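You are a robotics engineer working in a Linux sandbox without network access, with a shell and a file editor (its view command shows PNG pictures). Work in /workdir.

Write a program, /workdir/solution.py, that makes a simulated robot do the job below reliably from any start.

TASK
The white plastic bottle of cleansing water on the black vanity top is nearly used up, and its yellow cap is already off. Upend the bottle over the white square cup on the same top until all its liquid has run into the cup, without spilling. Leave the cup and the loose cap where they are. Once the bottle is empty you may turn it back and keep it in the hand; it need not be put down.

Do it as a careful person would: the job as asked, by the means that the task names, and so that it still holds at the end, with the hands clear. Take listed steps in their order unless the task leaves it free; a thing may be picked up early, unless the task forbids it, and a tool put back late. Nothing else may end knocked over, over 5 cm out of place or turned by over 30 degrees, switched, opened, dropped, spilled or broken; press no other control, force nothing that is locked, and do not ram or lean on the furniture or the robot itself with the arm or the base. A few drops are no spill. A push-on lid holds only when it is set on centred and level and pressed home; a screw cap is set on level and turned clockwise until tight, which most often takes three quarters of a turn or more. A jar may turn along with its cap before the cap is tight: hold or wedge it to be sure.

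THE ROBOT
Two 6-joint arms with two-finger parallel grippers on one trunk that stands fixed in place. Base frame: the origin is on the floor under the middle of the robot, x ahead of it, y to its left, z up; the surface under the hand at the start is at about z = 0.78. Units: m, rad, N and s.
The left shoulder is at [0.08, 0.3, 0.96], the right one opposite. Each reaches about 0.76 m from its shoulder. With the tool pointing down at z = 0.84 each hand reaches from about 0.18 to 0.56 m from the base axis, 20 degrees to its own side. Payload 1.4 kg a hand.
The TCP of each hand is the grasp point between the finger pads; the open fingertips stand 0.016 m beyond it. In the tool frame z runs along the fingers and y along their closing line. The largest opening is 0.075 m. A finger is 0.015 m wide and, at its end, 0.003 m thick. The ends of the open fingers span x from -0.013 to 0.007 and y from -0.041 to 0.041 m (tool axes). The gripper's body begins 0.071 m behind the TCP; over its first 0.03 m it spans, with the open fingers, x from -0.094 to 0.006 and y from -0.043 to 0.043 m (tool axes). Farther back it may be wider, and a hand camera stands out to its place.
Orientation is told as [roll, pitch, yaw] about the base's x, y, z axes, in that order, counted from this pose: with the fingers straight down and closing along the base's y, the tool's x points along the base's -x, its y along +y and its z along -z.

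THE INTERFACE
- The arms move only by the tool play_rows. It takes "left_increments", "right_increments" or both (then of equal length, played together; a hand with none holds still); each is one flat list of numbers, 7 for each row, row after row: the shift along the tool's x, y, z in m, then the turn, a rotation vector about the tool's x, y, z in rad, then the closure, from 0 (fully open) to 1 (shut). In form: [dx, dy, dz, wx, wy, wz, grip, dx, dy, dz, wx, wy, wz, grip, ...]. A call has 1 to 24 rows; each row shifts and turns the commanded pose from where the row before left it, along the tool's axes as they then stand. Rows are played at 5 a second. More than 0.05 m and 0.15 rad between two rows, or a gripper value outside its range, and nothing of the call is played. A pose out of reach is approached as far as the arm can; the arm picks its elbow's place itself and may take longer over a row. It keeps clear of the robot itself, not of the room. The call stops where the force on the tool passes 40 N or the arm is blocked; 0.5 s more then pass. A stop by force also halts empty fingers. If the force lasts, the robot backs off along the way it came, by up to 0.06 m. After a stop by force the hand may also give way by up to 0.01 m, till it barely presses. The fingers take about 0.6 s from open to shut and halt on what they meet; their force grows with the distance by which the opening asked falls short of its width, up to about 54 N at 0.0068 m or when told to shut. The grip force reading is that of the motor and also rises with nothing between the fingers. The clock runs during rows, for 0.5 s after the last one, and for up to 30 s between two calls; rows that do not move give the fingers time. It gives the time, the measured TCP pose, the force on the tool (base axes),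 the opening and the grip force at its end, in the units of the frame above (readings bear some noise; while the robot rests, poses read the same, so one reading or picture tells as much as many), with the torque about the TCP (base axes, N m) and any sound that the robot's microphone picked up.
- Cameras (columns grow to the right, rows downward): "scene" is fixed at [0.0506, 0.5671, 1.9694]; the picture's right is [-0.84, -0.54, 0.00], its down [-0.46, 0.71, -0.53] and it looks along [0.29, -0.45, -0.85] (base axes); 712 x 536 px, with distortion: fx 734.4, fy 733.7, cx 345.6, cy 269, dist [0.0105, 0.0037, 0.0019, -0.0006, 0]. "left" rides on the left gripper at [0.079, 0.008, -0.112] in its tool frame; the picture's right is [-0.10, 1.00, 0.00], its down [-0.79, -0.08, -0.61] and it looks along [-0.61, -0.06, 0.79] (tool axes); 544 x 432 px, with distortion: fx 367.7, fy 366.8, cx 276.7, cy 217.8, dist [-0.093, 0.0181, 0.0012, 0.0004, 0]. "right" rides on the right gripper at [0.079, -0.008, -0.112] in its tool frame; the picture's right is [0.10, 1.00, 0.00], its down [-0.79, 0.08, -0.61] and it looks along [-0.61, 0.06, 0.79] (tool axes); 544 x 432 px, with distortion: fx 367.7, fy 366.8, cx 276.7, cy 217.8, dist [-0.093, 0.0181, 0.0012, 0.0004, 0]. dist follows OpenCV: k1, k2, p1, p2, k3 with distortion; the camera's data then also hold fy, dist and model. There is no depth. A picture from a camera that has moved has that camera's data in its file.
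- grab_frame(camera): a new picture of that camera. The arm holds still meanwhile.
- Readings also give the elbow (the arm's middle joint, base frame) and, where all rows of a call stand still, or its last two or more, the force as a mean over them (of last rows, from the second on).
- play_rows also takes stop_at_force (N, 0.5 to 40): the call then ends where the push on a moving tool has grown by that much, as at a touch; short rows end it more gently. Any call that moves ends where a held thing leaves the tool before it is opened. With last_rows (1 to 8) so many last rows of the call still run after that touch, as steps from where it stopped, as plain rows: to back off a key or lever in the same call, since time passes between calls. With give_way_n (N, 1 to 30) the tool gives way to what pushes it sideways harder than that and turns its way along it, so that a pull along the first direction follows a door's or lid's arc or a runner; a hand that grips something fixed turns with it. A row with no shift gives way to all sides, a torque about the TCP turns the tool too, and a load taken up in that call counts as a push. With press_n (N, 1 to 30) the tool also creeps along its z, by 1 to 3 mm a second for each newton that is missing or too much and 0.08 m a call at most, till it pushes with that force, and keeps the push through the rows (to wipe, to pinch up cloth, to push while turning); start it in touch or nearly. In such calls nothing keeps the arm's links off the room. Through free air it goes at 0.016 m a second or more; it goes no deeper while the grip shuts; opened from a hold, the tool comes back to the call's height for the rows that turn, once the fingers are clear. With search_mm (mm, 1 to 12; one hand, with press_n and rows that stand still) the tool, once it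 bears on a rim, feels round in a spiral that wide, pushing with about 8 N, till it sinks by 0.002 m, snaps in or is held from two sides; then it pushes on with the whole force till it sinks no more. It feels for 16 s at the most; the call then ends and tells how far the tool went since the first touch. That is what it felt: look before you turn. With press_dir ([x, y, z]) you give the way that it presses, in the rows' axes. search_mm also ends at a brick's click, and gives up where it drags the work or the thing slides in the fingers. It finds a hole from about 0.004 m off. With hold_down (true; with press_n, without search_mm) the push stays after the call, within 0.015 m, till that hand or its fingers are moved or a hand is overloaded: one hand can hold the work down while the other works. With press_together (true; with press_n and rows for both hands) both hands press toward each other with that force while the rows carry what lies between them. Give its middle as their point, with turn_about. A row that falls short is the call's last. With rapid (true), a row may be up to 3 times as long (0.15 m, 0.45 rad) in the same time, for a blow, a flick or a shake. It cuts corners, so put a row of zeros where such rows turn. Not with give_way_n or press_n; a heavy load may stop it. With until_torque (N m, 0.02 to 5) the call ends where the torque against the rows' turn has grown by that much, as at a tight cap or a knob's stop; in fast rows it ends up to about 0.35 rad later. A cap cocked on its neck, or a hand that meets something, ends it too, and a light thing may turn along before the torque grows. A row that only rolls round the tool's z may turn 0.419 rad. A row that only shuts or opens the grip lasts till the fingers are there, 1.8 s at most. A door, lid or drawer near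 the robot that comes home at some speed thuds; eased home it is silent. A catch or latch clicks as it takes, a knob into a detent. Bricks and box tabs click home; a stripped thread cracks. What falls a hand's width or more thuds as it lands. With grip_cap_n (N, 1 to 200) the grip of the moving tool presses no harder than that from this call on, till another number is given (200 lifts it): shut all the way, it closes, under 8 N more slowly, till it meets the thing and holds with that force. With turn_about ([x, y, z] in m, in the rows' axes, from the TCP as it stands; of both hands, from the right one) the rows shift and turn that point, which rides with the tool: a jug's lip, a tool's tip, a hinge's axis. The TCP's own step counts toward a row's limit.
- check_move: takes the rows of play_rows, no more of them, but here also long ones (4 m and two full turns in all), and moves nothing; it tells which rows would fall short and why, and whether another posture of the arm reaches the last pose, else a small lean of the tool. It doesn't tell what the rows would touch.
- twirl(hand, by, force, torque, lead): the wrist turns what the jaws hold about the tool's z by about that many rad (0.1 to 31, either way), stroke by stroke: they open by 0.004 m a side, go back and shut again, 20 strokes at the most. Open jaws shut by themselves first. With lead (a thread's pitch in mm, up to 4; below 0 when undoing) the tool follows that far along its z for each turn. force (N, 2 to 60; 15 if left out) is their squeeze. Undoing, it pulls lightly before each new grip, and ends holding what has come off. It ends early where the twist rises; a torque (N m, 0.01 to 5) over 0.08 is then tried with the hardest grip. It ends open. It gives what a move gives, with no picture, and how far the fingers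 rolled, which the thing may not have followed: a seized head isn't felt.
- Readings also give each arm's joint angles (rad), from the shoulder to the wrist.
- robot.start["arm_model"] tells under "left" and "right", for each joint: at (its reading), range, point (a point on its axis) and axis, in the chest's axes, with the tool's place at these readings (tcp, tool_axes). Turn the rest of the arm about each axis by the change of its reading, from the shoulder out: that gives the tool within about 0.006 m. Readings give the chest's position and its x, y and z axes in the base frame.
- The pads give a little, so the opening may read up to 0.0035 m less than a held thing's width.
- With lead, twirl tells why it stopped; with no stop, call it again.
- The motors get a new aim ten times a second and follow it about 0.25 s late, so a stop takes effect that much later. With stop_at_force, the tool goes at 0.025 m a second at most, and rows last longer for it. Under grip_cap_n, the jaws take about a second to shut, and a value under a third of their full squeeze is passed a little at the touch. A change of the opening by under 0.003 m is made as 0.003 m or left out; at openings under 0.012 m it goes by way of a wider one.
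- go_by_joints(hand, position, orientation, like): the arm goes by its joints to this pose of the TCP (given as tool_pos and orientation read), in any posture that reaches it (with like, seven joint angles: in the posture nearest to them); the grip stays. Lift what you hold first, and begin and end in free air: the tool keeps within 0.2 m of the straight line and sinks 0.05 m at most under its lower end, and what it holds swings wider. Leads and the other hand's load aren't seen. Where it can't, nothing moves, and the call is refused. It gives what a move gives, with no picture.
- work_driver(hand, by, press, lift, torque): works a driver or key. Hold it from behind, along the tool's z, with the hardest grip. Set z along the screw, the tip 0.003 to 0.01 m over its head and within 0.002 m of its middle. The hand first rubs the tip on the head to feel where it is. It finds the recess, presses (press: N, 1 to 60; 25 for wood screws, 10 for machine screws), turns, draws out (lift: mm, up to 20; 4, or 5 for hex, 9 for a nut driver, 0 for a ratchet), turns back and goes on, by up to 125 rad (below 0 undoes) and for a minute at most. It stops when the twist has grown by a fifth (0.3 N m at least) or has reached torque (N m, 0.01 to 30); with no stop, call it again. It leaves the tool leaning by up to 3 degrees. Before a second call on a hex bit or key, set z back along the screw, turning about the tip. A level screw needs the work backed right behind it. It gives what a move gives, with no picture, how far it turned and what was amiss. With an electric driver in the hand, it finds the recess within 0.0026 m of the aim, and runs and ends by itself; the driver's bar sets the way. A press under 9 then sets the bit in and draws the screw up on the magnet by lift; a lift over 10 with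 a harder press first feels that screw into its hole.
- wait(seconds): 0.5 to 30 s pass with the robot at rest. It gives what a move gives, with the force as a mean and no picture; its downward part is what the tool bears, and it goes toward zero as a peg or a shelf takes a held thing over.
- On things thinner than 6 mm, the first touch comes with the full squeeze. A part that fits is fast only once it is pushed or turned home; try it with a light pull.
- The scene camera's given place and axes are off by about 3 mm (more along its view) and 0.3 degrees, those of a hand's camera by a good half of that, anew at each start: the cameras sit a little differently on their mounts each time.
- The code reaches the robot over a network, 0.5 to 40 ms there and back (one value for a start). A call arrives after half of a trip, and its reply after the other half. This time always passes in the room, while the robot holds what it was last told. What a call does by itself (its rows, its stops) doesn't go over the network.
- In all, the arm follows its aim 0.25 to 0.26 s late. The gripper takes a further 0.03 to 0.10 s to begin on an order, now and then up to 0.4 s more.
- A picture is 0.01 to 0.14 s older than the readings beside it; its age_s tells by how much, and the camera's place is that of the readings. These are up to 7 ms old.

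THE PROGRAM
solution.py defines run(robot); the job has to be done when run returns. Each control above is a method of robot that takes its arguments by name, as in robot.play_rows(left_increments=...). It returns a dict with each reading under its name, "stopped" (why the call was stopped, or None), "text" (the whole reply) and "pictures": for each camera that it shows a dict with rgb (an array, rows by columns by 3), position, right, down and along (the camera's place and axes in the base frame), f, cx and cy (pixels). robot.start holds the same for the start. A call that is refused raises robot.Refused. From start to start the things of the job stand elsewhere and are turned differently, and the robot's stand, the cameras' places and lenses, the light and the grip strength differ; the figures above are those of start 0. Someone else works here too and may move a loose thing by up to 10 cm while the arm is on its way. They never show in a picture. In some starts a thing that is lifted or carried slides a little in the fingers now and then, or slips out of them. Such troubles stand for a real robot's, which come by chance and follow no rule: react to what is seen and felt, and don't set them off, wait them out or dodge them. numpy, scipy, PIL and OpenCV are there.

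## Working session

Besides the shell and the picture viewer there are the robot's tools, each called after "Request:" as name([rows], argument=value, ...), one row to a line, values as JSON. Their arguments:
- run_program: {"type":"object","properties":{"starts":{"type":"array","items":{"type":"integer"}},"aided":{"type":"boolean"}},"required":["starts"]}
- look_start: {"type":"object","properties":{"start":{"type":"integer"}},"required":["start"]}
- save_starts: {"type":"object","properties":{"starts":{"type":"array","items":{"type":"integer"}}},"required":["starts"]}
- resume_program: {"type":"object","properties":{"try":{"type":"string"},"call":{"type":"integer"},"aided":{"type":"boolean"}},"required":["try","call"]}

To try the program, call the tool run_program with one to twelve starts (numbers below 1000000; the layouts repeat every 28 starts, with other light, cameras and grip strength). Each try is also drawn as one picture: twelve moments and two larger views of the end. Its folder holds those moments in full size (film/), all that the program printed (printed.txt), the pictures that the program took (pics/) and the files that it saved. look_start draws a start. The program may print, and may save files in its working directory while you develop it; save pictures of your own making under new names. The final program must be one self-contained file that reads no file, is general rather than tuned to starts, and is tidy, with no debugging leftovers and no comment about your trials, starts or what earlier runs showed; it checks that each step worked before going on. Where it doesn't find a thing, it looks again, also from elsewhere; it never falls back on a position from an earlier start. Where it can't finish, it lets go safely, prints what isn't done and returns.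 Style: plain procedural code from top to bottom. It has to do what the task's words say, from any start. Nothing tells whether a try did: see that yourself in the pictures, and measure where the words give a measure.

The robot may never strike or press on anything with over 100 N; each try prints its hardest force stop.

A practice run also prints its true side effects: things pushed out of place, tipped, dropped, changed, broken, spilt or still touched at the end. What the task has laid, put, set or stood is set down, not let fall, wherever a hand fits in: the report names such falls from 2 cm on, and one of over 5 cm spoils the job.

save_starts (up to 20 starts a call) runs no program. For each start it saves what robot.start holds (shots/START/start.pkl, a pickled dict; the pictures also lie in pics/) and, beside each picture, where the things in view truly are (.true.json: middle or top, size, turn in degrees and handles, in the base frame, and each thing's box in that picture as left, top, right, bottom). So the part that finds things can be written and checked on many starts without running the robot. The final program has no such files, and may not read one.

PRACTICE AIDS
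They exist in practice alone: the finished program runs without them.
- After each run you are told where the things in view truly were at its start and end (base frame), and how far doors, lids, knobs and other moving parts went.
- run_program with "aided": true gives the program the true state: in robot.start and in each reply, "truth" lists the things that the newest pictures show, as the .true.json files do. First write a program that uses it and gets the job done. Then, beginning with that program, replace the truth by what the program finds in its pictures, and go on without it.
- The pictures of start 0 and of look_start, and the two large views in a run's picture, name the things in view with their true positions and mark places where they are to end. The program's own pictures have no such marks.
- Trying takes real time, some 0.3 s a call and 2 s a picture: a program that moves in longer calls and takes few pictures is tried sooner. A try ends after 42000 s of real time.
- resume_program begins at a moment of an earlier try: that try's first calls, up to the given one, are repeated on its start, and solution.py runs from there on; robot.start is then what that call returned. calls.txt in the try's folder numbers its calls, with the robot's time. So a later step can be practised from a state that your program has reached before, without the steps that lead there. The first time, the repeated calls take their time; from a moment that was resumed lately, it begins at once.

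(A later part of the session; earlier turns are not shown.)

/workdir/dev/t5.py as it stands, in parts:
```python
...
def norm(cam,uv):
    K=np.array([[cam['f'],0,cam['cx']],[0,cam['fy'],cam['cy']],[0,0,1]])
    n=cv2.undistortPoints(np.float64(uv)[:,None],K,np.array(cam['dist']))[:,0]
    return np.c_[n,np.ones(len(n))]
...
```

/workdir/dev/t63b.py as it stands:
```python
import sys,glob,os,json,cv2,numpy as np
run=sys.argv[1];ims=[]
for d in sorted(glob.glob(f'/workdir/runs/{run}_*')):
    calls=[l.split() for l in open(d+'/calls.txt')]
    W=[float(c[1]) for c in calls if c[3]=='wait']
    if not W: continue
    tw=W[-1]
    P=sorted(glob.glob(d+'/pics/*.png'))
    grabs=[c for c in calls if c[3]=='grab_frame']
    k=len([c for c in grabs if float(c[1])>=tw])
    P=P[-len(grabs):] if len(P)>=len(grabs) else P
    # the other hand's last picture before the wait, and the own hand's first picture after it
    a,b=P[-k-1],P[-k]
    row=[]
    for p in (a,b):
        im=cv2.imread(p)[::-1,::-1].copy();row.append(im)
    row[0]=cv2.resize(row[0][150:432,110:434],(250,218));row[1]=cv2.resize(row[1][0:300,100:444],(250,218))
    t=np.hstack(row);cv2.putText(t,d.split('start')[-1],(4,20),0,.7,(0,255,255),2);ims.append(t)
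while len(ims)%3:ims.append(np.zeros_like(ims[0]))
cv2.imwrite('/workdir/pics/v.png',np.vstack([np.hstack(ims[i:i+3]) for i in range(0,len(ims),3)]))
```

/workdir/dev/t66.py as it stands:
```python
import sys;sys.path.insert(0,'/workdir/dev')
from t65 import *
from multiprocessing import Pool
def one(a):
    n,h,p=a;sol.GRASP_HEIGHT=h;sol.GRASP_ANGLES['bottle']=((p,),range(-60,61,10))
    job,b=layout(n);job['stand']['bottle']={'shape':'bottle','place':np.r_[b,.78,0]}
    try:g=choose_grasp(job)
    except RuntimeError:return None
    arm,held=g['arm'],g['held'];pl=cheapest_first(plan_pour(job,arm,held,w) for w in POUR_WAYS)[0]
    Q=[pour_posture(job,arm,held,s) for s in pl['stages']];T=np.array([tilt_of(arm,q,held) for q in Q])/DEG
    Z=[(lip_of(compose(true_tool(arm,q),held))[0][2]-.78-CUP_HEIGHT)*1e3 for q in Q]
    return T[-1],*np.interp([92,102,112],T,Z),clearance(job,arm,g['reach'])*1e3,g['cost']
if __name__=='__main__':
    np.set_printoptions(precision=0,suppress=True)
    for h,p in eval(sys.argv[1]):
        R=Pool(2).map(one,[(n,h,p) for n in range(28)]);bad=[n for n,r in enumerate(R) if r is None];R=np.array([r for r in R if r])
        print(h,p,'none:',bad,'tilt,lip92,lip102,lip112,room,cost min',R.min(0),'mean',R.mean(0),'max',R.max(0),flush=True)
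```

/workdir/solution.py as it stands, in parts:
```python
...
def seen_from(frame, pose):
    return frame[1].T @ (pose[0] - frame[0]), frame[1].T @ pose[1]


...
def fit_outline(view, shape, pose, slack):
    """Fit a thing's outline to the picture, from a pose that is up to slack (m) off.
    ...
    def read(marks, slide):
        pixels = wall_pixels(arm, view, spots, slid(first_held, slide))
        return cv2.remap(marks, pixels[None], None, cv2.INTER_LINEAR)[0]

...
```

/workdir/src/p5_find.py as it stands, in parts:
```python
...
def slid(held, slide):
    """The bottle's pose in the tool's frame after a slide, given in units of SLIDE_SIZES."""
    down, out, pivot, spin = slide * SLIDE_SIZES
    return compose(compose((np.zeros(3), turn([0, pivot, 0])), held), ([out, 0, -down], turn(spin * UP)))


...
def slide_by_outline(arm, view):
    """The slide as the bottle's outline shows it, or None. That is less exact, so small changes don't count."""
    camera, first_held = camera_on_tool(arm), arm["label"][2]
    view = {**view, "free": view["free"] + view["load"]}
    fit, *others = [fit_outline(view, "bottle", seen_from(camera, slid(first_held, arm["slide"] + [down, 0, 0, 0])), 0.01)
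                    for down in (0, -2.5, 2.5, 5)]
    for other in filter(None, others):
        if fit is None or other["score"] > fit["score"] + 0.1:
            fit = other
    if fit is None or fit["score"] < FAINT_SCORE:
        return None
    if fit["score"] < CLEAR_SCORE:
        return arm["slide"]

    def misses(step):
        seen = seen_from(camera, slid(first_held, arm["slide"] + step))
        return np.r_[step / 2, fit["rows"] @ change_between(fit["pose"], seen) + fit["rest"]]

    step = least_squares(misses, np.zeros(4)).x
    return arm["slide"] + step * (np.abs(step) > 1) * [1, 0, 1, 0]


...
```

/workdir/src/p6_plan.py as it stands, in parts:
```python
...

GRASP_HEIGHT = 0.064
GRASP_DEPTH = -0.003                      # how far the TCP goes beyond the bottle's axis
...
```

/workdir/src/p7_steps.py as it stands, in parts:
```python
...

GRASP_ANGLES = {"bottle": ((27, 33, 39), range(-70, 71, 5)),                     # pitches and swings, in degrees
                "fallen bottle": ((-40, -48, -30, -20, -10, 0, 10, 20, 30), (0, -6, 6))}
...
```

Request:
run_program(starts=[36,120,7,35,37,63,115,135], aided=true)

```text
start 36: the program ran to its end; ended at 144 s after 96 calls; force stops 0; side effects: none; picture: runs/042_start36/film.png
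truly, at the start (base frame, m): micellar water bottle middle [0.521, 0.022, 0.846], turned 56.0 degrees; square cup middle [0.607, 0.145, 0.826], turned -158.0 degrees; contour palette lid middle [0.513, -0.325, 0.662], turned to -0.0 degrees (shut 0.0, open 130.0); wide vanity drawer middle [0.572, -0.257, 0.682], slid to 0.024 (shut 0.0, open 0.281); blush palette lid middle [0.504, -0.175, 0.662], turned to -0.0 degrees (shut 0.0, open 130.0); glass plate middle [0.657, -0.409, 0.782], turned -88.0 degrees; top vanity drawer middle [0.592, 0.082, 0.653], slid to 0.0 (shut 0.0, open 0.281); end vanity drawer middle [0.598, -0.624, 0.682], slid to 0.0 (shut 0.0, open 0.281)
truly, at the end (base frame, m): micellar water bottle middle [0.523, 0.02, 0.846], turned 56.0 degrees; square cup middle [0.607, 0.145, 0.826], turned -158.0 degrees
truly, parts that move: contour palette lid turns from 0 (shut) to 130 (open) degrees: -0 at the start, -0 to -0 on the way, -0 at the end; wide vanity drawer slides from 0 (shut) to 281 (open) mm: 24 at the start, 24 to 24 on the way, 24 at the end; blush palette lid turns from 0 (shut) to 130 (open) degrees: -0 at the start, -0 to -0 on the way, -0 at the end; top vanity drawer slides from 0 (shut) to 281 (open) mm: 0 at the start, 0 to 0 on the way, 0 at the end; end vanity drawer slides from 0 (shut) to 281 (open) mm: 0 at the start, 0 to 0 on the way, 0 at the end; second vanity drawer slides from 0 (shut) to 281 (open) mm: 0 at the start, 0 to 0 on the way, 0 at the end; palette lid turns from 0 (shut) to 130 (open) degrees: -0 at the start, -0 to -0 on the way, -0 at the end
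Done: the bottle was upended over the cup and has drained.

start 120: the program ran to its end; ended at 143 s after 94 calls; force stops 0; side effects: none; picture: runs/042_start120/film.png
truly, at the start (base frame, m): micellar water bottle middle [0.521, 0.022, 0.846], turned 56.0 degrees; square cup middle [0.607, 0.145, 0.826], turned -158.0 degrees; contour palette lid middle [0.513, -0.325, 0.662], turned to -0.0 degrees (shut 0.0, open 130.0); wide vanity drawer middle [0.572, -0.257, 0.682], slid to 0.024 (shut 0.0, open 0.281); blush palette lid middle [0.504, -0.175, 0.662], turned to -0.0 degrees (shut 0.0, open 130.0); glass plate middle [0.657, -0.409, 0.782], turned -88.0 degrees; top vanity drawer middle [0.592, 0.082, 0.653], slid to 0.0 (shut 0.0, open 0.281); end vanity drawer middle [0.598, -0.624, 0.682], slid to 0.0 (shut 0.0, open 0.281)
truly, at the end (base frame, m): micellar water bottle middle [0.522, 0.022, 0.846], turned 56.0 degrees; square cup middle [0.607, 0.145, 0.826], turned -158.0 degrees
truly, parts that move: contour palette lid turns from 0 (shut) to 130 (open) degrees: -0 at the start, -0 to -0 on the way, -0 at the end; wide vanity drawer slides from 0 (shut) to 281 (open) mm: 24 at the start, 24 to 24 on the way, 24 at the end; blush palette lid turns from 0 (shut) to 130 (open) degrees: -0 at the start, -0 to -0 on the way, -0 at the end; top vanity drawer slides from 0 (shut) to 281 (open) mm: 0 at the start, 0 to 0 on the way, 0 at the end; end vanity drawer slides from 0 (shut) to 281 (open) mm: 0 at the start, 0 to 0 on the way, 0 at the end; second vanity drawer slides from 0 (shut) to 281 (open) mm: 0 at the start, 0 to 0 on the way, 0 at the end; palette lid turns from 0 (shut) to 130 (open) degrees: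 -0 at the start, -0 to -0 on the way, -0 at the end
Done: the bottle was upended over the cup and has drained.

start 7: the program ran to its end; ended at 148 s after 97 calls; force stops 0; side effects: none; picture: runs/042_start7/film.png
truly, at the start (base frame, m): micellar water bottle middle [0.505, -0.025, 0.846], turned 9.0 degrees; square cup middle [0.654, 0.077, 0.826], turned 132.0 degrees; wide vanity drawer middle [0.522, -0.307, 0.682], slid to 0.024 (shut 0.0, open 0.281); blush palette lid middle [0.454, -0.225, 0.662], turned to -0.0 degrees (shut 0.0, open 130.0); contour palette lid middle [0.463, -0.375, 0.662], turned to -0.0 degrees (shut 0.0, open 130.0); glass plate middle [0.607, -0.459, 0.782], turned -88.0 degrees; top vanity drawer middle [0.542, 0.032, 0.653], slid to 0.0 (shut 0.0, open 0.281); lid middle [0.69, -0.04, 0.789], turned -90.0 degrees; foundation cap middle [0.792, 0.158, 0.911], turned -90.0 degrees; foundation bottle middle [0.792, 0.158, 0.862], turned -90.0 degrees; wedge perfume bottle middle [0.817, -0.232, 0.822], turned -90.0 degrees; cuticle oil cap middle [0.816, -0.191, 0.864], turned -90.0 degrees; cuticle oil bottle middle [0.816, -0.191, 0.834], turned -90.0 degrees; mirror power key middle [0.797, -0.456, 0.789], slid to -0.0 (shut 0.0, open 0.002); concealer tube cap middle [0.796, 0.106, 0.913], turned -90.0 degrees; serum cap middle [0.79, -0.089, 0.906], turned -90.0 degrees
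truly, at the end (base frame, m): micellar water bottle middle [0.503, -0.026, 0.847], turned 9.0 degrees; square cup middle [0.654, 0.077, 0.826], turned 132.0 degrees
truly, parts that move: wide vanity drawer slides from 0 (shut) to 281 (open) mm: 24 at the start, 24 to 24 on the way, 24 at the end; blush palette lid turns from 0 (shut) to 130 (open) degrees: -0 at the start, -0 to -0 on the way, -0 at the end; contour palette lid turns from 0 (shut) to 130 (open) degrees: -0 at the start, -0 to -0 on the way, -0 at the end; top vanity drawer slides from 0 (shut) to 281 (open) mm: 0 at the start, 0 to 0 on the way, 0 at the end; mirror power key slides from 0 (shut) to 2 (open) mm: -0 at the start, -0 to -0 on the way, -0 at the end; mirror colour key slides from 0 (shut) to 2 (open) mm: -0 at the start, -0 to -0 on the way, -0 at the end; end vanity drawer slides from 0 (shut) to 281 (open) mm: 0 at the start, 0 to 0 on the way, 0 at the end; trinket box lid turns from 0 (shut) to 95 (open) degrees: -0 at the start, -0 to -0 on the way, -0 at the end
Done: the bottle was upended over the cup and has drained.

start 35: the program ran to its end; ended at 142 s after 92 calls; force stops 0; side effects: none; picture: runs/042_start35/film.png
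truly, at the start (base frame, m): micellar water bottle middle [0.505, -0.025, 0.846], turned 9.0 degrees; square cup middle [0.654, 0.077, 0.826], turned 132.0 degrees; wide vanity drawer middle [0.522, -0.307, 0.682], slid to 0.024 (shut 0.0, open 0.281); blush palette lid middle [0.454, -0.225, 0.662], turned to -0.0 degrees (shut 0.0, open 130.0); contour palette lid middle [0.463, -0.375, 0.662], turned to -0.0 degrees (shut 0.0, open 130.0); glass plate middle [0.607, -0.459, 0.782], turned -88.0 degrees; top vanity drawer middle [0.542, 0.032, 0.653], slid to 0.0 (shut 0.0, open 0.281); lid middle [0.69, -0.04, 0.789], turned -90.0 degrees; end vanity drawer middle [0.548, -0.674, 0.682], slid to 0.0 (shut 0.0, open 0.281)
truly, at the end (base frame, m): micellar water bottle middle [0.508, -0.026, 0.847], turned 9.0 degrees; square cup middle [0.654, 0.077, 0.826], turned 132.0 degrees
truly, parts that move: wide vanity drawer slides from 0 (shut) to 281 (open) mm: 24 at the start, 24 to 24 on the way, 24 at the end; blush palette lid turns from 0 (shut) to 130 (open) degrees: -0 at the start, -0 to -0 on the way, -0 at the end; contour palette lid turns from 0 (shut) to 130 (open) degrees: -0 at the start, -0 to -0 on the way, -0 at the end; top vanity drawer slides from 0 (shut) to 281 (open) mm: 0 at the start, 0 to 0 on the way, 0 at the end; end vanity drawer slides from 0 (shut) to 281 (open) mm: 0 at the start, 0 to 0 on the way, 0 at the end; mirror colour key slides from 0 (shut) to 2 (open) mm: -0 at the start, -0 to -0 on the way, -0 at the end; mirror power key slides from 0 (shut) to 2 (open) mm: -0 at the start, -0 to -0 on the way, -0 at the end; trinket box lid turns from 0 (shut) to 95 (open) degrees: -0 at the start, -0 to -0 on the way,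 -0 at the end
Done: the bottle was upended over the cup and has drained.

start 37: the program ran to its end; ended at 161 s after 107 calls; force stops 0; side effects: none; picture: runs/042_start37/film.png
truly, at the start (base frame, m): micellar water bottle middle [0.546, -0.082, 0.846], turned 179.0 degrees; square cup middle [0.628, 0.134, 0.826], turned -156.0 degrees; blush palette lid middle [0.504, -0.225, 0.662], turned to -0.0 degrees (shut 0.0, open 130.0); contour palette lid middle [0.513, -0.375, 0.662], turned to -0.0 degrees (shut 0.0, open 130.0); wide vanity drawer middle [0.572, -0.307, 0.682], slid to 0.024 (shut 0.0, open 0.281); glass plate middle [0.657, -0.459, 0.782], turned -88.0 degrees; top vanity drawer middle [0.592, 0.032, 0.653], slid to 0.0 (shut 0.0, open 0.281); lid middle [0.74, -0.04, 0.789], turned -90.0 degrees
truly, at the end (base frame, m): micellar water bottle middle [0.547, -0.082, 0.847], turned -174.0 degrees; square cup middle [0.628, 0.134, 0.826], turned -156.0 degrees
truly, parts that move: blush palette lid turns from 0 (shut) to 130 (open) degrees: -0 at the start, -0 to -0 on the way, -0 at the end; contour palette lid turns from 0 (shut) to 130 (open) degrees: -0 at the start, -0 to -0 on the way, -0 at the end; wide vanity drawer slides from 0 (shut) to 281 (open) mm: 24 at the start, 24 to 24 on the way, 24 at the end; top vanity drawer slides from 0 (shut) to 281 (open) mm: 0 at the start, 0 to 0 on the way, 0 at the end; lash case lid turns from 0 (shut) to 100 (open) degrees: -0 at the start, -0 to -0 on the way, -0 at the end; trinket box lid turns from 0 (shut) to 95 (open) degrees: -0 at the start, -0 to -0 on the way, -0 at the end; palette lid turns from 0 (shut) to 130 (open) degrees: -0 at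 the start, -0 to -0 on the way, -0 at the end
Done: the bottle was upended over the cup and has drained.

start 63: the program ran to its end; ended at 235 s after 152 calls; force stops 0; side effects: none; picture: runs/042_start63/film.png
truly, at the start (base frame, m): micellar water bottle middle [0.505, -0.025, 0.846], turned 9.0 degrees; square cup middle [0.654, 0.077, 0.826], turned 132.0 degrees; wide vanity drawer middle [0.522, -0.307, 0.682], slid to 0.024 (shut 0.0, open 0.281); blush palette lid middle [0.454, -0.225, 0.662], turned to -0.0 degrees (shut 0.0, open 130.0); contour palette lid middle [0.463, -0.375, 0.662], turned to -0.0 degrees (shut 0.0, open 130.0); glass plate middle [0.607, -0.459, 0.782], turned -88.0 degrees; top vanity drawer middle [0.542, 0.032, 0.653], slid to 0.0 (shut 0.0, open 0.281); lid middle [0.69, -0.04, 0.789], turned -90.0 degrees; foundation bottle middle [0.792, 0.158, 0.862], turned -90.0 degrees; end vanity drawer middle [0.548, -0.674, 0.682], slid to 0.0 (shut 0.0, open 0.281)
truly, at the end (base frame, m): micellar water bottle middle [0.503, -0.031, 0.847], turned 8.0 degrees; square cup middle [0.654, 0.077, 0.826], turned 132.0 degrees
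truly, parts that move: wide vanity drawer slides from 0 (shut) to 281 (open) mm: 24 at the start, 24 to 24 on the way, 24 at the end; blush palette lid turns from 0 (shut) to 130 (open) degrees: -0 at the start, -0 to -0 on the way, -0 at the end; contour palette lid turns from 0 (shut) to 130 (open) degrees: -0 at the start, -0 to -0 on the way, -0 at the end; top vanity drawer slides from 0 (shut) to 281 (open) mm: 0 at the start, 0 to 0 on the way, 0 at the end; end vanity drawer slides from 0 (shut) to 281 (open) mm: 0 at the start, 0 to 0 on the way, 0 at the end; mirror colour key slides from 0 (shut) to 2 (open) mm: -0 at the start, -0 to -0 on the way, -0 at the end; mirror power key slides from 0 (shut) to 2 (open) mm: -0 at the start, -0 to -0 on the way, -0 at the end; trinket box lid turns from 0 (shut) to 95 (open) degrees: -0 at the start, -0 to -0 on the way, -0 at the end
Trouble: the bottle has slid to the edge of the pads|Done: the bottle was upended over the cup and has drained.

start 115: the program ran to its end; ended at 150 s after 96 calls; force stops 0; side effects: none; picture: runs/042_start115/film.png
truly, at the start (base frame, m): micellar water bottle middle [0.498, -0.092, 0.846], turned 104.0 degrees; square cup middle [0.631, 0.081, 0.826], turned -67.0 degrees; blush palette lid middle [0.504, -0.225, 0.662], turned to -0.0 degrees (shut 0.0, open 130.0); contour palette lid middle [0.513, -0.375, 0.662], turned to -0.0 degrees (shut 0.0, open 130.0); wide vanity drawer middle [0.572, -0.307, 0.682], slid to 0.024 (shut 0.0, open 0.281); glass plate middle [0.657, -0.459, 0.782], turned -88.0 degrees; top vanity drawer middle [0.592, 0.032, 0.653], slid to 0.0 (shut 0.0, open 0.281); lid middle [0.74, -0.04, 0.789], turned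 -90.0 degrees
truly, at the end (base frame, m): micellar water bottle middle [0.497, -0.092, 0.847], turned 93.0 degrees; square cup middle [0.631, 0.081, 0.826], turned -67.0 degrees
truly, parts that move: blush palette lid turns from 0 (shut) to 130 (open) degrees: -0 at the start, -0 to -0 on the way, -0 at the end; contour palette lid turns from 0 (shut) to 130 (open) degrees: -0 at the start, -0 to -0 on the way, -0 at the end; wide vanity drawer slides from 0 (shut) to 281 (open) mm: 24 at the start, 24 to 24 on the way, 24 at the end; top vanity drawer slides from 0 (shut) to 281 (open) mm: 0 at the start, 0 to 0 on the way, 0 at the end; second vanity drawer slides from 0 (shut) to 281 (open) mm: 0 at the start, 0 to 0 on the way, 0 at the end; lash case lid turns from 0 (shut) to 100 (open) degrees: -0 at the start, -0 to -0 on the way, -0 at the end; trinket box lid turns from 0 (shut) to 95 (open) degrees: -0 at the start, -0 to -0 on the way, -0 at the end; palette lid turns from 0 (shut) to 130 (open) degrees: -0 at the start, -0 to -0 on the way, -0 at the end
Done: the bottle was upended over the cup and has drained.

start 135: the program ran to its end; ended at 151 s after 99 calls; force stops 0; side effects: none; picture: runs/042_start135/film.png
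truly, at the start (base frame, m): micellar water bottle middle [0.621, -0.002, 0.846], turned -123.0 degrees; square cup middle [0.477, -0.075, 0.826], turned 144.0 degrees; blush palette lid middle [0.454, -0.275, 0.662], turned to -0.0 degrees (shut 0.0, open 130.0); wide vanity drawer middle [0.522, -0.357, 0.682], slid to 0.024 (shut 0.0, open 0.281); contour palette lid middle [0.463, -0.425, 0.662], turned to -0.0 degrees (shut 0.0, open 130.0); glass plate middle [0.607, -0.509, 0.782], turned -88.0 degrees; lid middle [0.69, -0.09, 0.789], turned -90.0 degrees; top vanity drawer middle [0.542, -0.018, 0.653], slid to 0.0 (shut 0.0, open 0.281); cuticle oil cap middle [0.816, -0.241, 0.864], turned -90.0 degrees; wedge perfume bottle middle [0.817, -0.282, 0.822], turned -90.0 degrees; serum cap middle [0.79, -0.139, 0.906], turned -90.0 degrees; serum bottle middle [0.79, -0.139, 0.857], turned -90.0 degrees; cuticle oil bottle middle [0.816, -0.241, 0.834], turned -90.0 degrees; lash case lid middle [0.817, -0.199, 0.818], turned to -0.0 degrees (shut 0.0, open 100.0); lash case middle [0.817, -0.199, 0.806], turned -90.0 degrees; foundation cap middle [0.792, 0.108, 0.911], turned -90.0 degrees
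truly, at the end (base frame, m): micellar water bottle middle [0.623, -0.003, 0.847], turned -127.0 degrees; square cup middle [0.477, -0.075, 0.826], turned 144.0 degrees; blush palette lid middle [0.454, -0.275, 0.662], turned to -0.0 degrees (shut 0.0, open 130.0)
truly, parts that move: blush palette lid turns from 0 (shut) to 130 (open) degrees: -0 at the start, -0 to -0 on the way, -0 at the end; wide vanity drawer slides from 0 (shut) to 281 (open) mm: 24 at the start, 24 to 24 on the way, 24 at the end; contour palette lid turns from 0 (shut) to 130 (open) degrees: -0 at the start, -0 to -0 on the way, -0 at the end; top vanity drawer slides from 0 (shut) to 281 (open) mm: 0 at the start, 0 to 0 on the way, 0 at the end; lash case lid turns from 0 (shut) to 100 (open) degrees: -0 at the start, -0 to -0 on the way, -0 at the end; mirror colour key slides from 0 (shut) to 2 (open) mm: -0 at the start, -0 to -0 on the way, -0 at the end; trinket box lid turns from 0 (shut) to 95 (open) degrees: -0 at the start, -0 to -0 on the way, -0 at the end; palette lid turns from 0 (shut) to 130 (open) degrees: -0 at the start, -0 to -0 on the way, -0 at the end
Done: the bottle was upended over the cup and has drained.
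```

```bash
cd /workdir && cp final_v2.py solution.py; cat > dev/t73.py <<'E'
import sys,re,glob,numpy as np
np.set_printoptions(precision=0,suppress=True,linewidth=220)
for d in sorted(glob.glob(f'/workdir/runs/{sys.argv[1]}_*'),key=lambda d:int(d.split('start')[-1])):
    T=open(d+'/out.txt').read()
    M=re.findall(r'H tilt (\d+) lip \[(.*?)\].*slid \[(.*?)\] (\S+) fit (\S+).*TRUE (\S+) rel \[(.*?)\]',T)
    e=np.array([int(m[0])-int(m[5]) for m in M]);rel=np.array([np.linalg.norm([float(x) for x in m[6].split()]) for m in M])
    S=np.array([[float(x) for x in m[2].split()]+[float(m[3])] for m in M]);t=np.array([int(m[0]) for m in M])
    lip=np.array([[float(x) for x in m[1].split()] for m in M])
    print(d.split('_')[-1],'label %d/%d'%(sum(float(m[4])>0 for m in M),len(M)),'unseen',T.count('UNSEEN'),'tilt err',e.min(),e.max(),'rel pour',rel[t>85].max().round(),'max',rel.max().round(),'slide',S.min(0),S.max(0),'true max tilt',max(int(m[5]) for m in M),'last',M[-1][5],'lipz',lip[(t>85)&(t<124),2])
E
python dev/t73.py 042; grep -n " H tilt" runs/042_start63/out.txt | cut -c1-150 | head -6; python dev/t63b.py 042
```

```text
start7 label 14/14 unseen 0 tilt err -1 1 rel pour 5.0 max 7.0 slide [-1. -0. -2.] [-0.  0. -0.] true max tilt 134 last 0 lipz [41.]
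start35 label 14/14 unseen 0 tilt err -1 2 rel pour 4.0 max 6.0 slide [-0. -0. -3.] [1. 0. 1.] true max tilt 132 last 0 lipz [44.]
start36 label 0/16 unseen 0 tilt err 0 1 rel pour 3.0 max 4.0 slide [0. 0. 0.] [0. 0. 0.] true max tilt 144 last 0 lipz [24. 26.]
start37 label 17/17 unseen 0 tilt err -1 1 rel pour 6.0 max 6.0 slide [ 0. -0. -2.] [16.  0. -0.] true max tilt 140 last 1 lipz [22. 40.]
start63 label 18/18 unseen 0 tilt err -4 1 rel pour 4.0 max 7.0 slide [-6. -1. -3.] [35.  0.  1.] true max tilt 134 last 0 lipz [46.]
start115 label 15/15 unseen 0 tilt err 0 1 rel pour 4.0 max 6.0 slide [-0. -1. -0.] [1. 0. 2.] true max tilt 139 last 0 lipz [41.]
start120 label 0/15 unseen 0 tilt err -1 1 rel pour 5.0 max 6.0 slide [0. 0. 0.] [0. 0. 0.] true max tilt 143 last 0 lipz [26.]
start135 label 16/16 unseen 0 tilt err 0 1 rel pour 7.0 max 7.0 slide [-0.  0. -0.] [ 0.  2. -0.] true max tilt 142 last 0 lipz [20. 27.]
18:[45 t68] H tilt 1 lip [-163.1  -98.7  116.6] miss 8.2 slid [34.7  0.2] -1.6 fit 1.00 w 44.8 SLID TRUE 4 rel [ 3.7 -1.4  0.7]
21:[46 t68] H tilt 0 lip [-162.7 -104.7  116.5] miss 8.2 slid [34.8  0.1] -1.1 fit 1.00 w 44.8  TRUE 4 rel [ 3.4 -1.2  0.6]
23:[48 t71] H tilt 0 lip [-160.7 -110.3   58.6] miss 2.4 slid [34.6 -0.1] -1.9 fit 1.00 w 44.8  TRUE 3 rel [ 2.4 -0.3 -1.4]
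25:[51 t74] H tilt 1 lip [-144.5 -112.6   42.9] miss 2.4 slid [34.7 -0.1] -1.6 fit 1.00 w 44.8  TRUE 2 rel [ 3.   0.8 -1.9]
45:[101 t154] H tilt 1 lip [-142.9 -116.   153.6] miss 5.5 slid [0. 0.] -0.0 fit 1.00 w 45.1  TRUE 1 rel [2.1 0.  2.8]
49:[108 t164] H tilt 67 lip [ -7.6 -10.1 127.7] miss 3.7 slid [-0.1 -0.1] -0.3 fit 1.00 w 45.1  TRUE 68 rel [5.6 2.4 2.4]
```

View /workdir/pics/v.png

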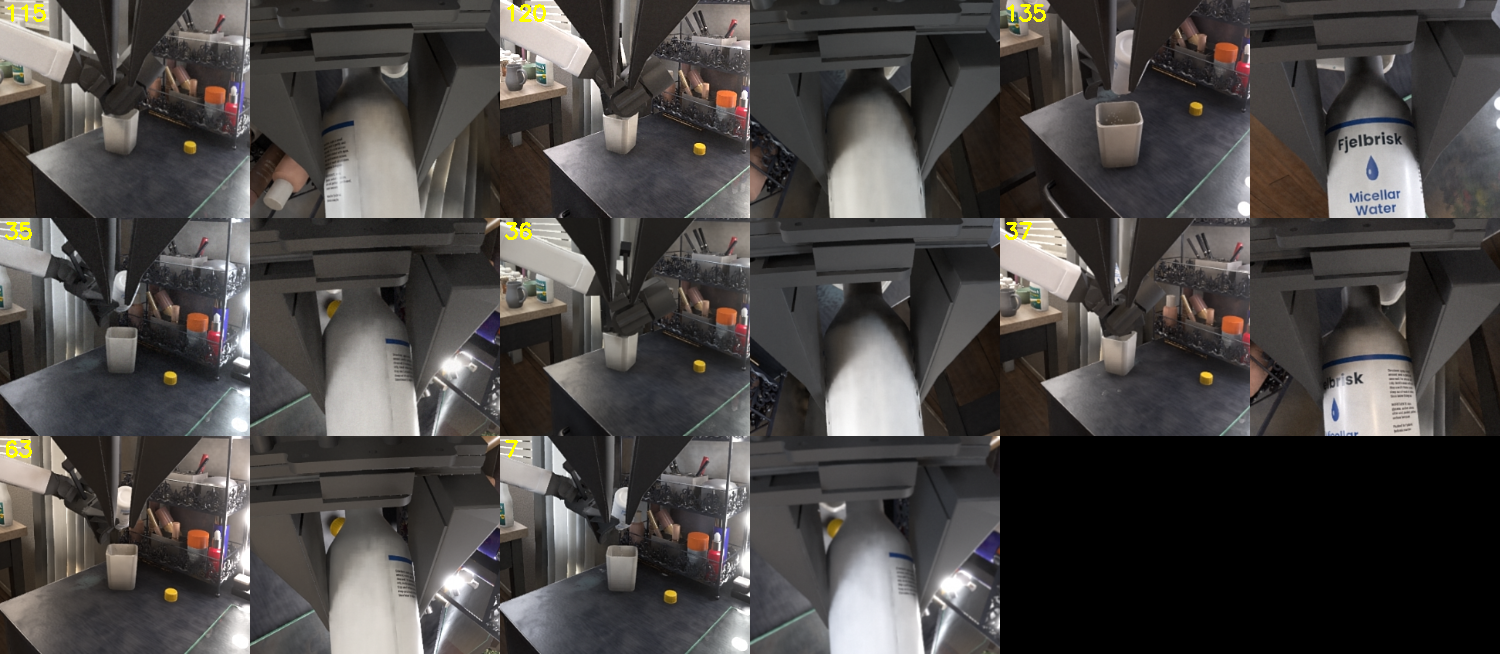

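```bash
cd /workdir && export OMP_NUM_THREADS=1 OPENBLAS_NUM_THREADS=1; time python dev/t66.py "[(.078,20),(.064,27),(.065,25),(.067,24)]"
```

```text
0.078 20 none: [] tilt,lip92,lip102,lip112,room,cost min [137.  14.   9.   8.  15.   6.] mean [147.  17.  12.  12.  15.   6.] max [150.  20.  18.  22.  15.   8.]
0.064 27 none: [] tilt,lip92,lip102,lip112,room,cost min [135.  13.  11.  16.  11.   6.] mean [141.  18.  14.  20.  18.   7.] max [143.  22.  24.  31.  19.   9.]
0.065 25 none: [] tilt,lip92,lip102,lip112,room,cost min [136.  14.   9.  13.  11.   6.] mean [143.  17.  12.  16.  15.   7.] max [145.  21.  18.  25.  15.   9.]
0.067 24 none: [] tilt,lip92,lip102,lip112,room,cost min [137.  14.   9.  11.  12.   6.] mean [144.  17.  12.  15.  14.   7.] max [146.  20.  18.  24.  14.   8.]
real	1m50.950s
user	3m18.509s
sys	0m0.425s
```

```bash
cd /workdir && sed -i 's/^GRASP_HEIGHT = 0.064/GRASP_HEIGHT = 0.065/' src/p6_plan.py && sed -i 's/"bottle": ((27, 33, 39), range/"bottle": ((25, 32, 39), range/' src/p7_steps.py && python - <<'E'
p='/workdir/src/p5_find.py';s=open(p).read()
old=s[s.index('    fit, *others = [fit_outline'):s.index('    for other in filter(None, others):')]
new='''    guesses = [seen_from(camera, slid(first_held, arm["slide"] + [down, 0, 0, 0])) for down in (0, -2.5, 2.5, 5)]
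    fit, *others = [fit_outline(view, "bottle", pose, 0.01) for pose in guesses]
'''
open(p,'w').write(s.replace(old,new))
E
./mk.sh; awk 'length>120' solution.py; python -m pyflakes solution.py 2>/dev/null; diff final_v2.py solution.py; md5sum solution.py; cp solution.py final_v3.py; rm -rf src_v3; cp -r src src_v3
```

```text
5c5
< 2. One hand takes the bottle from the side, just under its shoulder. The other one watches.
---
> 2. One hand takes the bottle from the side, round its middle. The other one watches.
728c728
< SLIDE_SIZES = np.array([0.005, 0.002, 5 * DEG, 3 * DEG])     # along the tool's x and z, pivot and spin
---
> SLIDE_SIZES = np.array([0.005, 0.002, 5 * DEG, 3 * DEG])     # down its axis, out of the fingers, pivot and spin
745c745
<     """Keep the picture of the freshly gripped bottle, and the spots of its wall that show in it."""
---
>     """Keep the picture of the freshly gripped bottle, the spots of its wall in it, and whether they bear print."""
749c749,750
<     arm["label"], arm["slide"] = (view, spots, arm["held"]), np.zeros(4)
---
>     marks = sample(label_marks(view, 1.3), wall_pixels(arm, view, spots, arm["held"]))
>     arm["label"], arm["printed"], arm["slide"] = (view, spots, arm["held"]), marks @ marks > 45, np.zeros(4)
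754,755c755,756
<     x, z, pivot, spin = slide * SLIDE_SIZES
<     return compose(compose(([x, 0, z], turn([0, pivot, 0])), held), (np.zeros(3), turn(spin * UP)))
---
>     down, out, pivot, spin = slide * SLIDE_SIZES
>     return compose(compose((np.zeros(3), turn([0, pivot, 0])), held), ([out, 0, -down], turn(spin * UP)))
759c760,763
<     """The slide that lays the label of the first picture over this one, or None where too little print shows."""
---
>     """The slide that lays the label of the first picture over this one, or None where none does.
> 
>     A slide down the axis and a pivot look much alike, so the search starts from several pivots.
>     """
761,762d764
<     if len(spots) < 500:
<         return None
769c771,775
<         return np.r_[read(now, slide) - first, slide - arm["slide"]]
---
>         return np.r_[read(now, slide) - first, 1.5 * (slide - arm["slide"])]
> 
>     def refined(guesses):
>         origin = min(guesses, key=lambda slide: np.linalg.norm(misses(slide))) - 1
>         return origin + least_squares(lambda step: misses(origin + step), np.ones(4), diff_step=0.01, max_nfev=12).x
771c777,781
<     guesses = [arm["slide"] + [x, 0, pivot, 0] for x in np.arange(-4, 4.1, 0.25) for pivot in np.arange(-4, 4.1, 0.5)]
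---
>     def match(slide):
>         marks = read(now, slide)
>         return marks @ first / np.sqrt((marks @ marks + 1) * (first @ first))
> 
>     groups = [[arm["slide"] + [down, 0, pivot, 0] for down in np.arange(-5, 8, 0.25)] for pivot in range(-3, 4)]
774,778c784,787
<         origin = min(guesses, key=lambda slide: np.linalg.norm(misses(slide))) - 1
<         best = origin + least_squares(lambda step: misses(origin + step), np.ones(4), diff_step=0.01).x
<         guesses = [best, arm["slide"]]
<     match, match_unmoved = (np.corrcoef(first, read(now, slide))[0, 1] for slide in guesses)
<     return best if match > np.clip(match_unmoved + 0.3, 0.4, 0.6) else None
---
>         groups = [[refined(guesses)] for guesses in groups]
>     best = max([refined([arm["slide"]])] + [guesses[0] for guesses in groups],
>                key=lambda slide: match(slide) - 0.01 * np.linalg.norm(slide - arm["slide"]))
>     return best if match(best) > 0.35 else None
782,785c791
<     """The slide as the bottle's outline shows it, or None where it doesn't show.
< 
<     That is less exact, and shade makes the neck look short: only a clear pivot or a longer neck counts.
<     """
---
>     """The slide as the bottle's outline shows it, or None. That is less exact, so small changes don't count."""
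787c793,798
<     fit = fit_outline({**view, "free": view["free"] + view["load"]}, "bottle", seen_from(camera, arm["held"]), 0.012)
---
>     view = {**view, "free": view["free"] + view["load"]}
>     guesses = [seen_from(camera, slid(first_held, arm["slide"] + [down, 0, 0, 0])) for down in (0, -2.5, 2.5, 5)]
>     fit, *others = [fit_outline(view, "bottle", pose, 0.01) for pose in guesses]
>     for other in filter(None, others):
>         if fit is None or other["score"] > fit["score"] + 0.1:
>             fit = other
798,799c809
<     x, _, pivot, _ = step * SLIDE_SIZES
<     return arm["slide"] + step * [x < -0.006, 0, abs(pivot) > 4 * DEG, 0]
---
>     return arm["slide"] + step * (np.abs(step) > 1) * [1, 0, 1, 0]
804,806c814
<     slide = slide_by_label(arm, view)
<     if slide is None:
<         slide = slide_by_outline(arm, view)
---
>     slide = slide_by_label(arm, view) if arm["printed"] else slide_by_outline(arm, view)
819c827
<     if down > 0.008 or out > 0.005:
---
>     if down > 0.016 or out > 0.006:
826c834
< GRASP_HEIGHT = 0.078
---
> GRASP_HEIGHT = 0.065
1010c1018
< GRASP_ANGLES = {"bottle": ((20, 28, 36), range(-70, 71, 5)),                     # pitches and swings, in degrees
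---
> GRASP_ANGLES = {"bottle": ((25, 32, 39), range(-70, 71, 5)),                     # pitches and swings, in degrees
d9c9f80c4ac9fcac3a1ac0520a531528  solution.py
```

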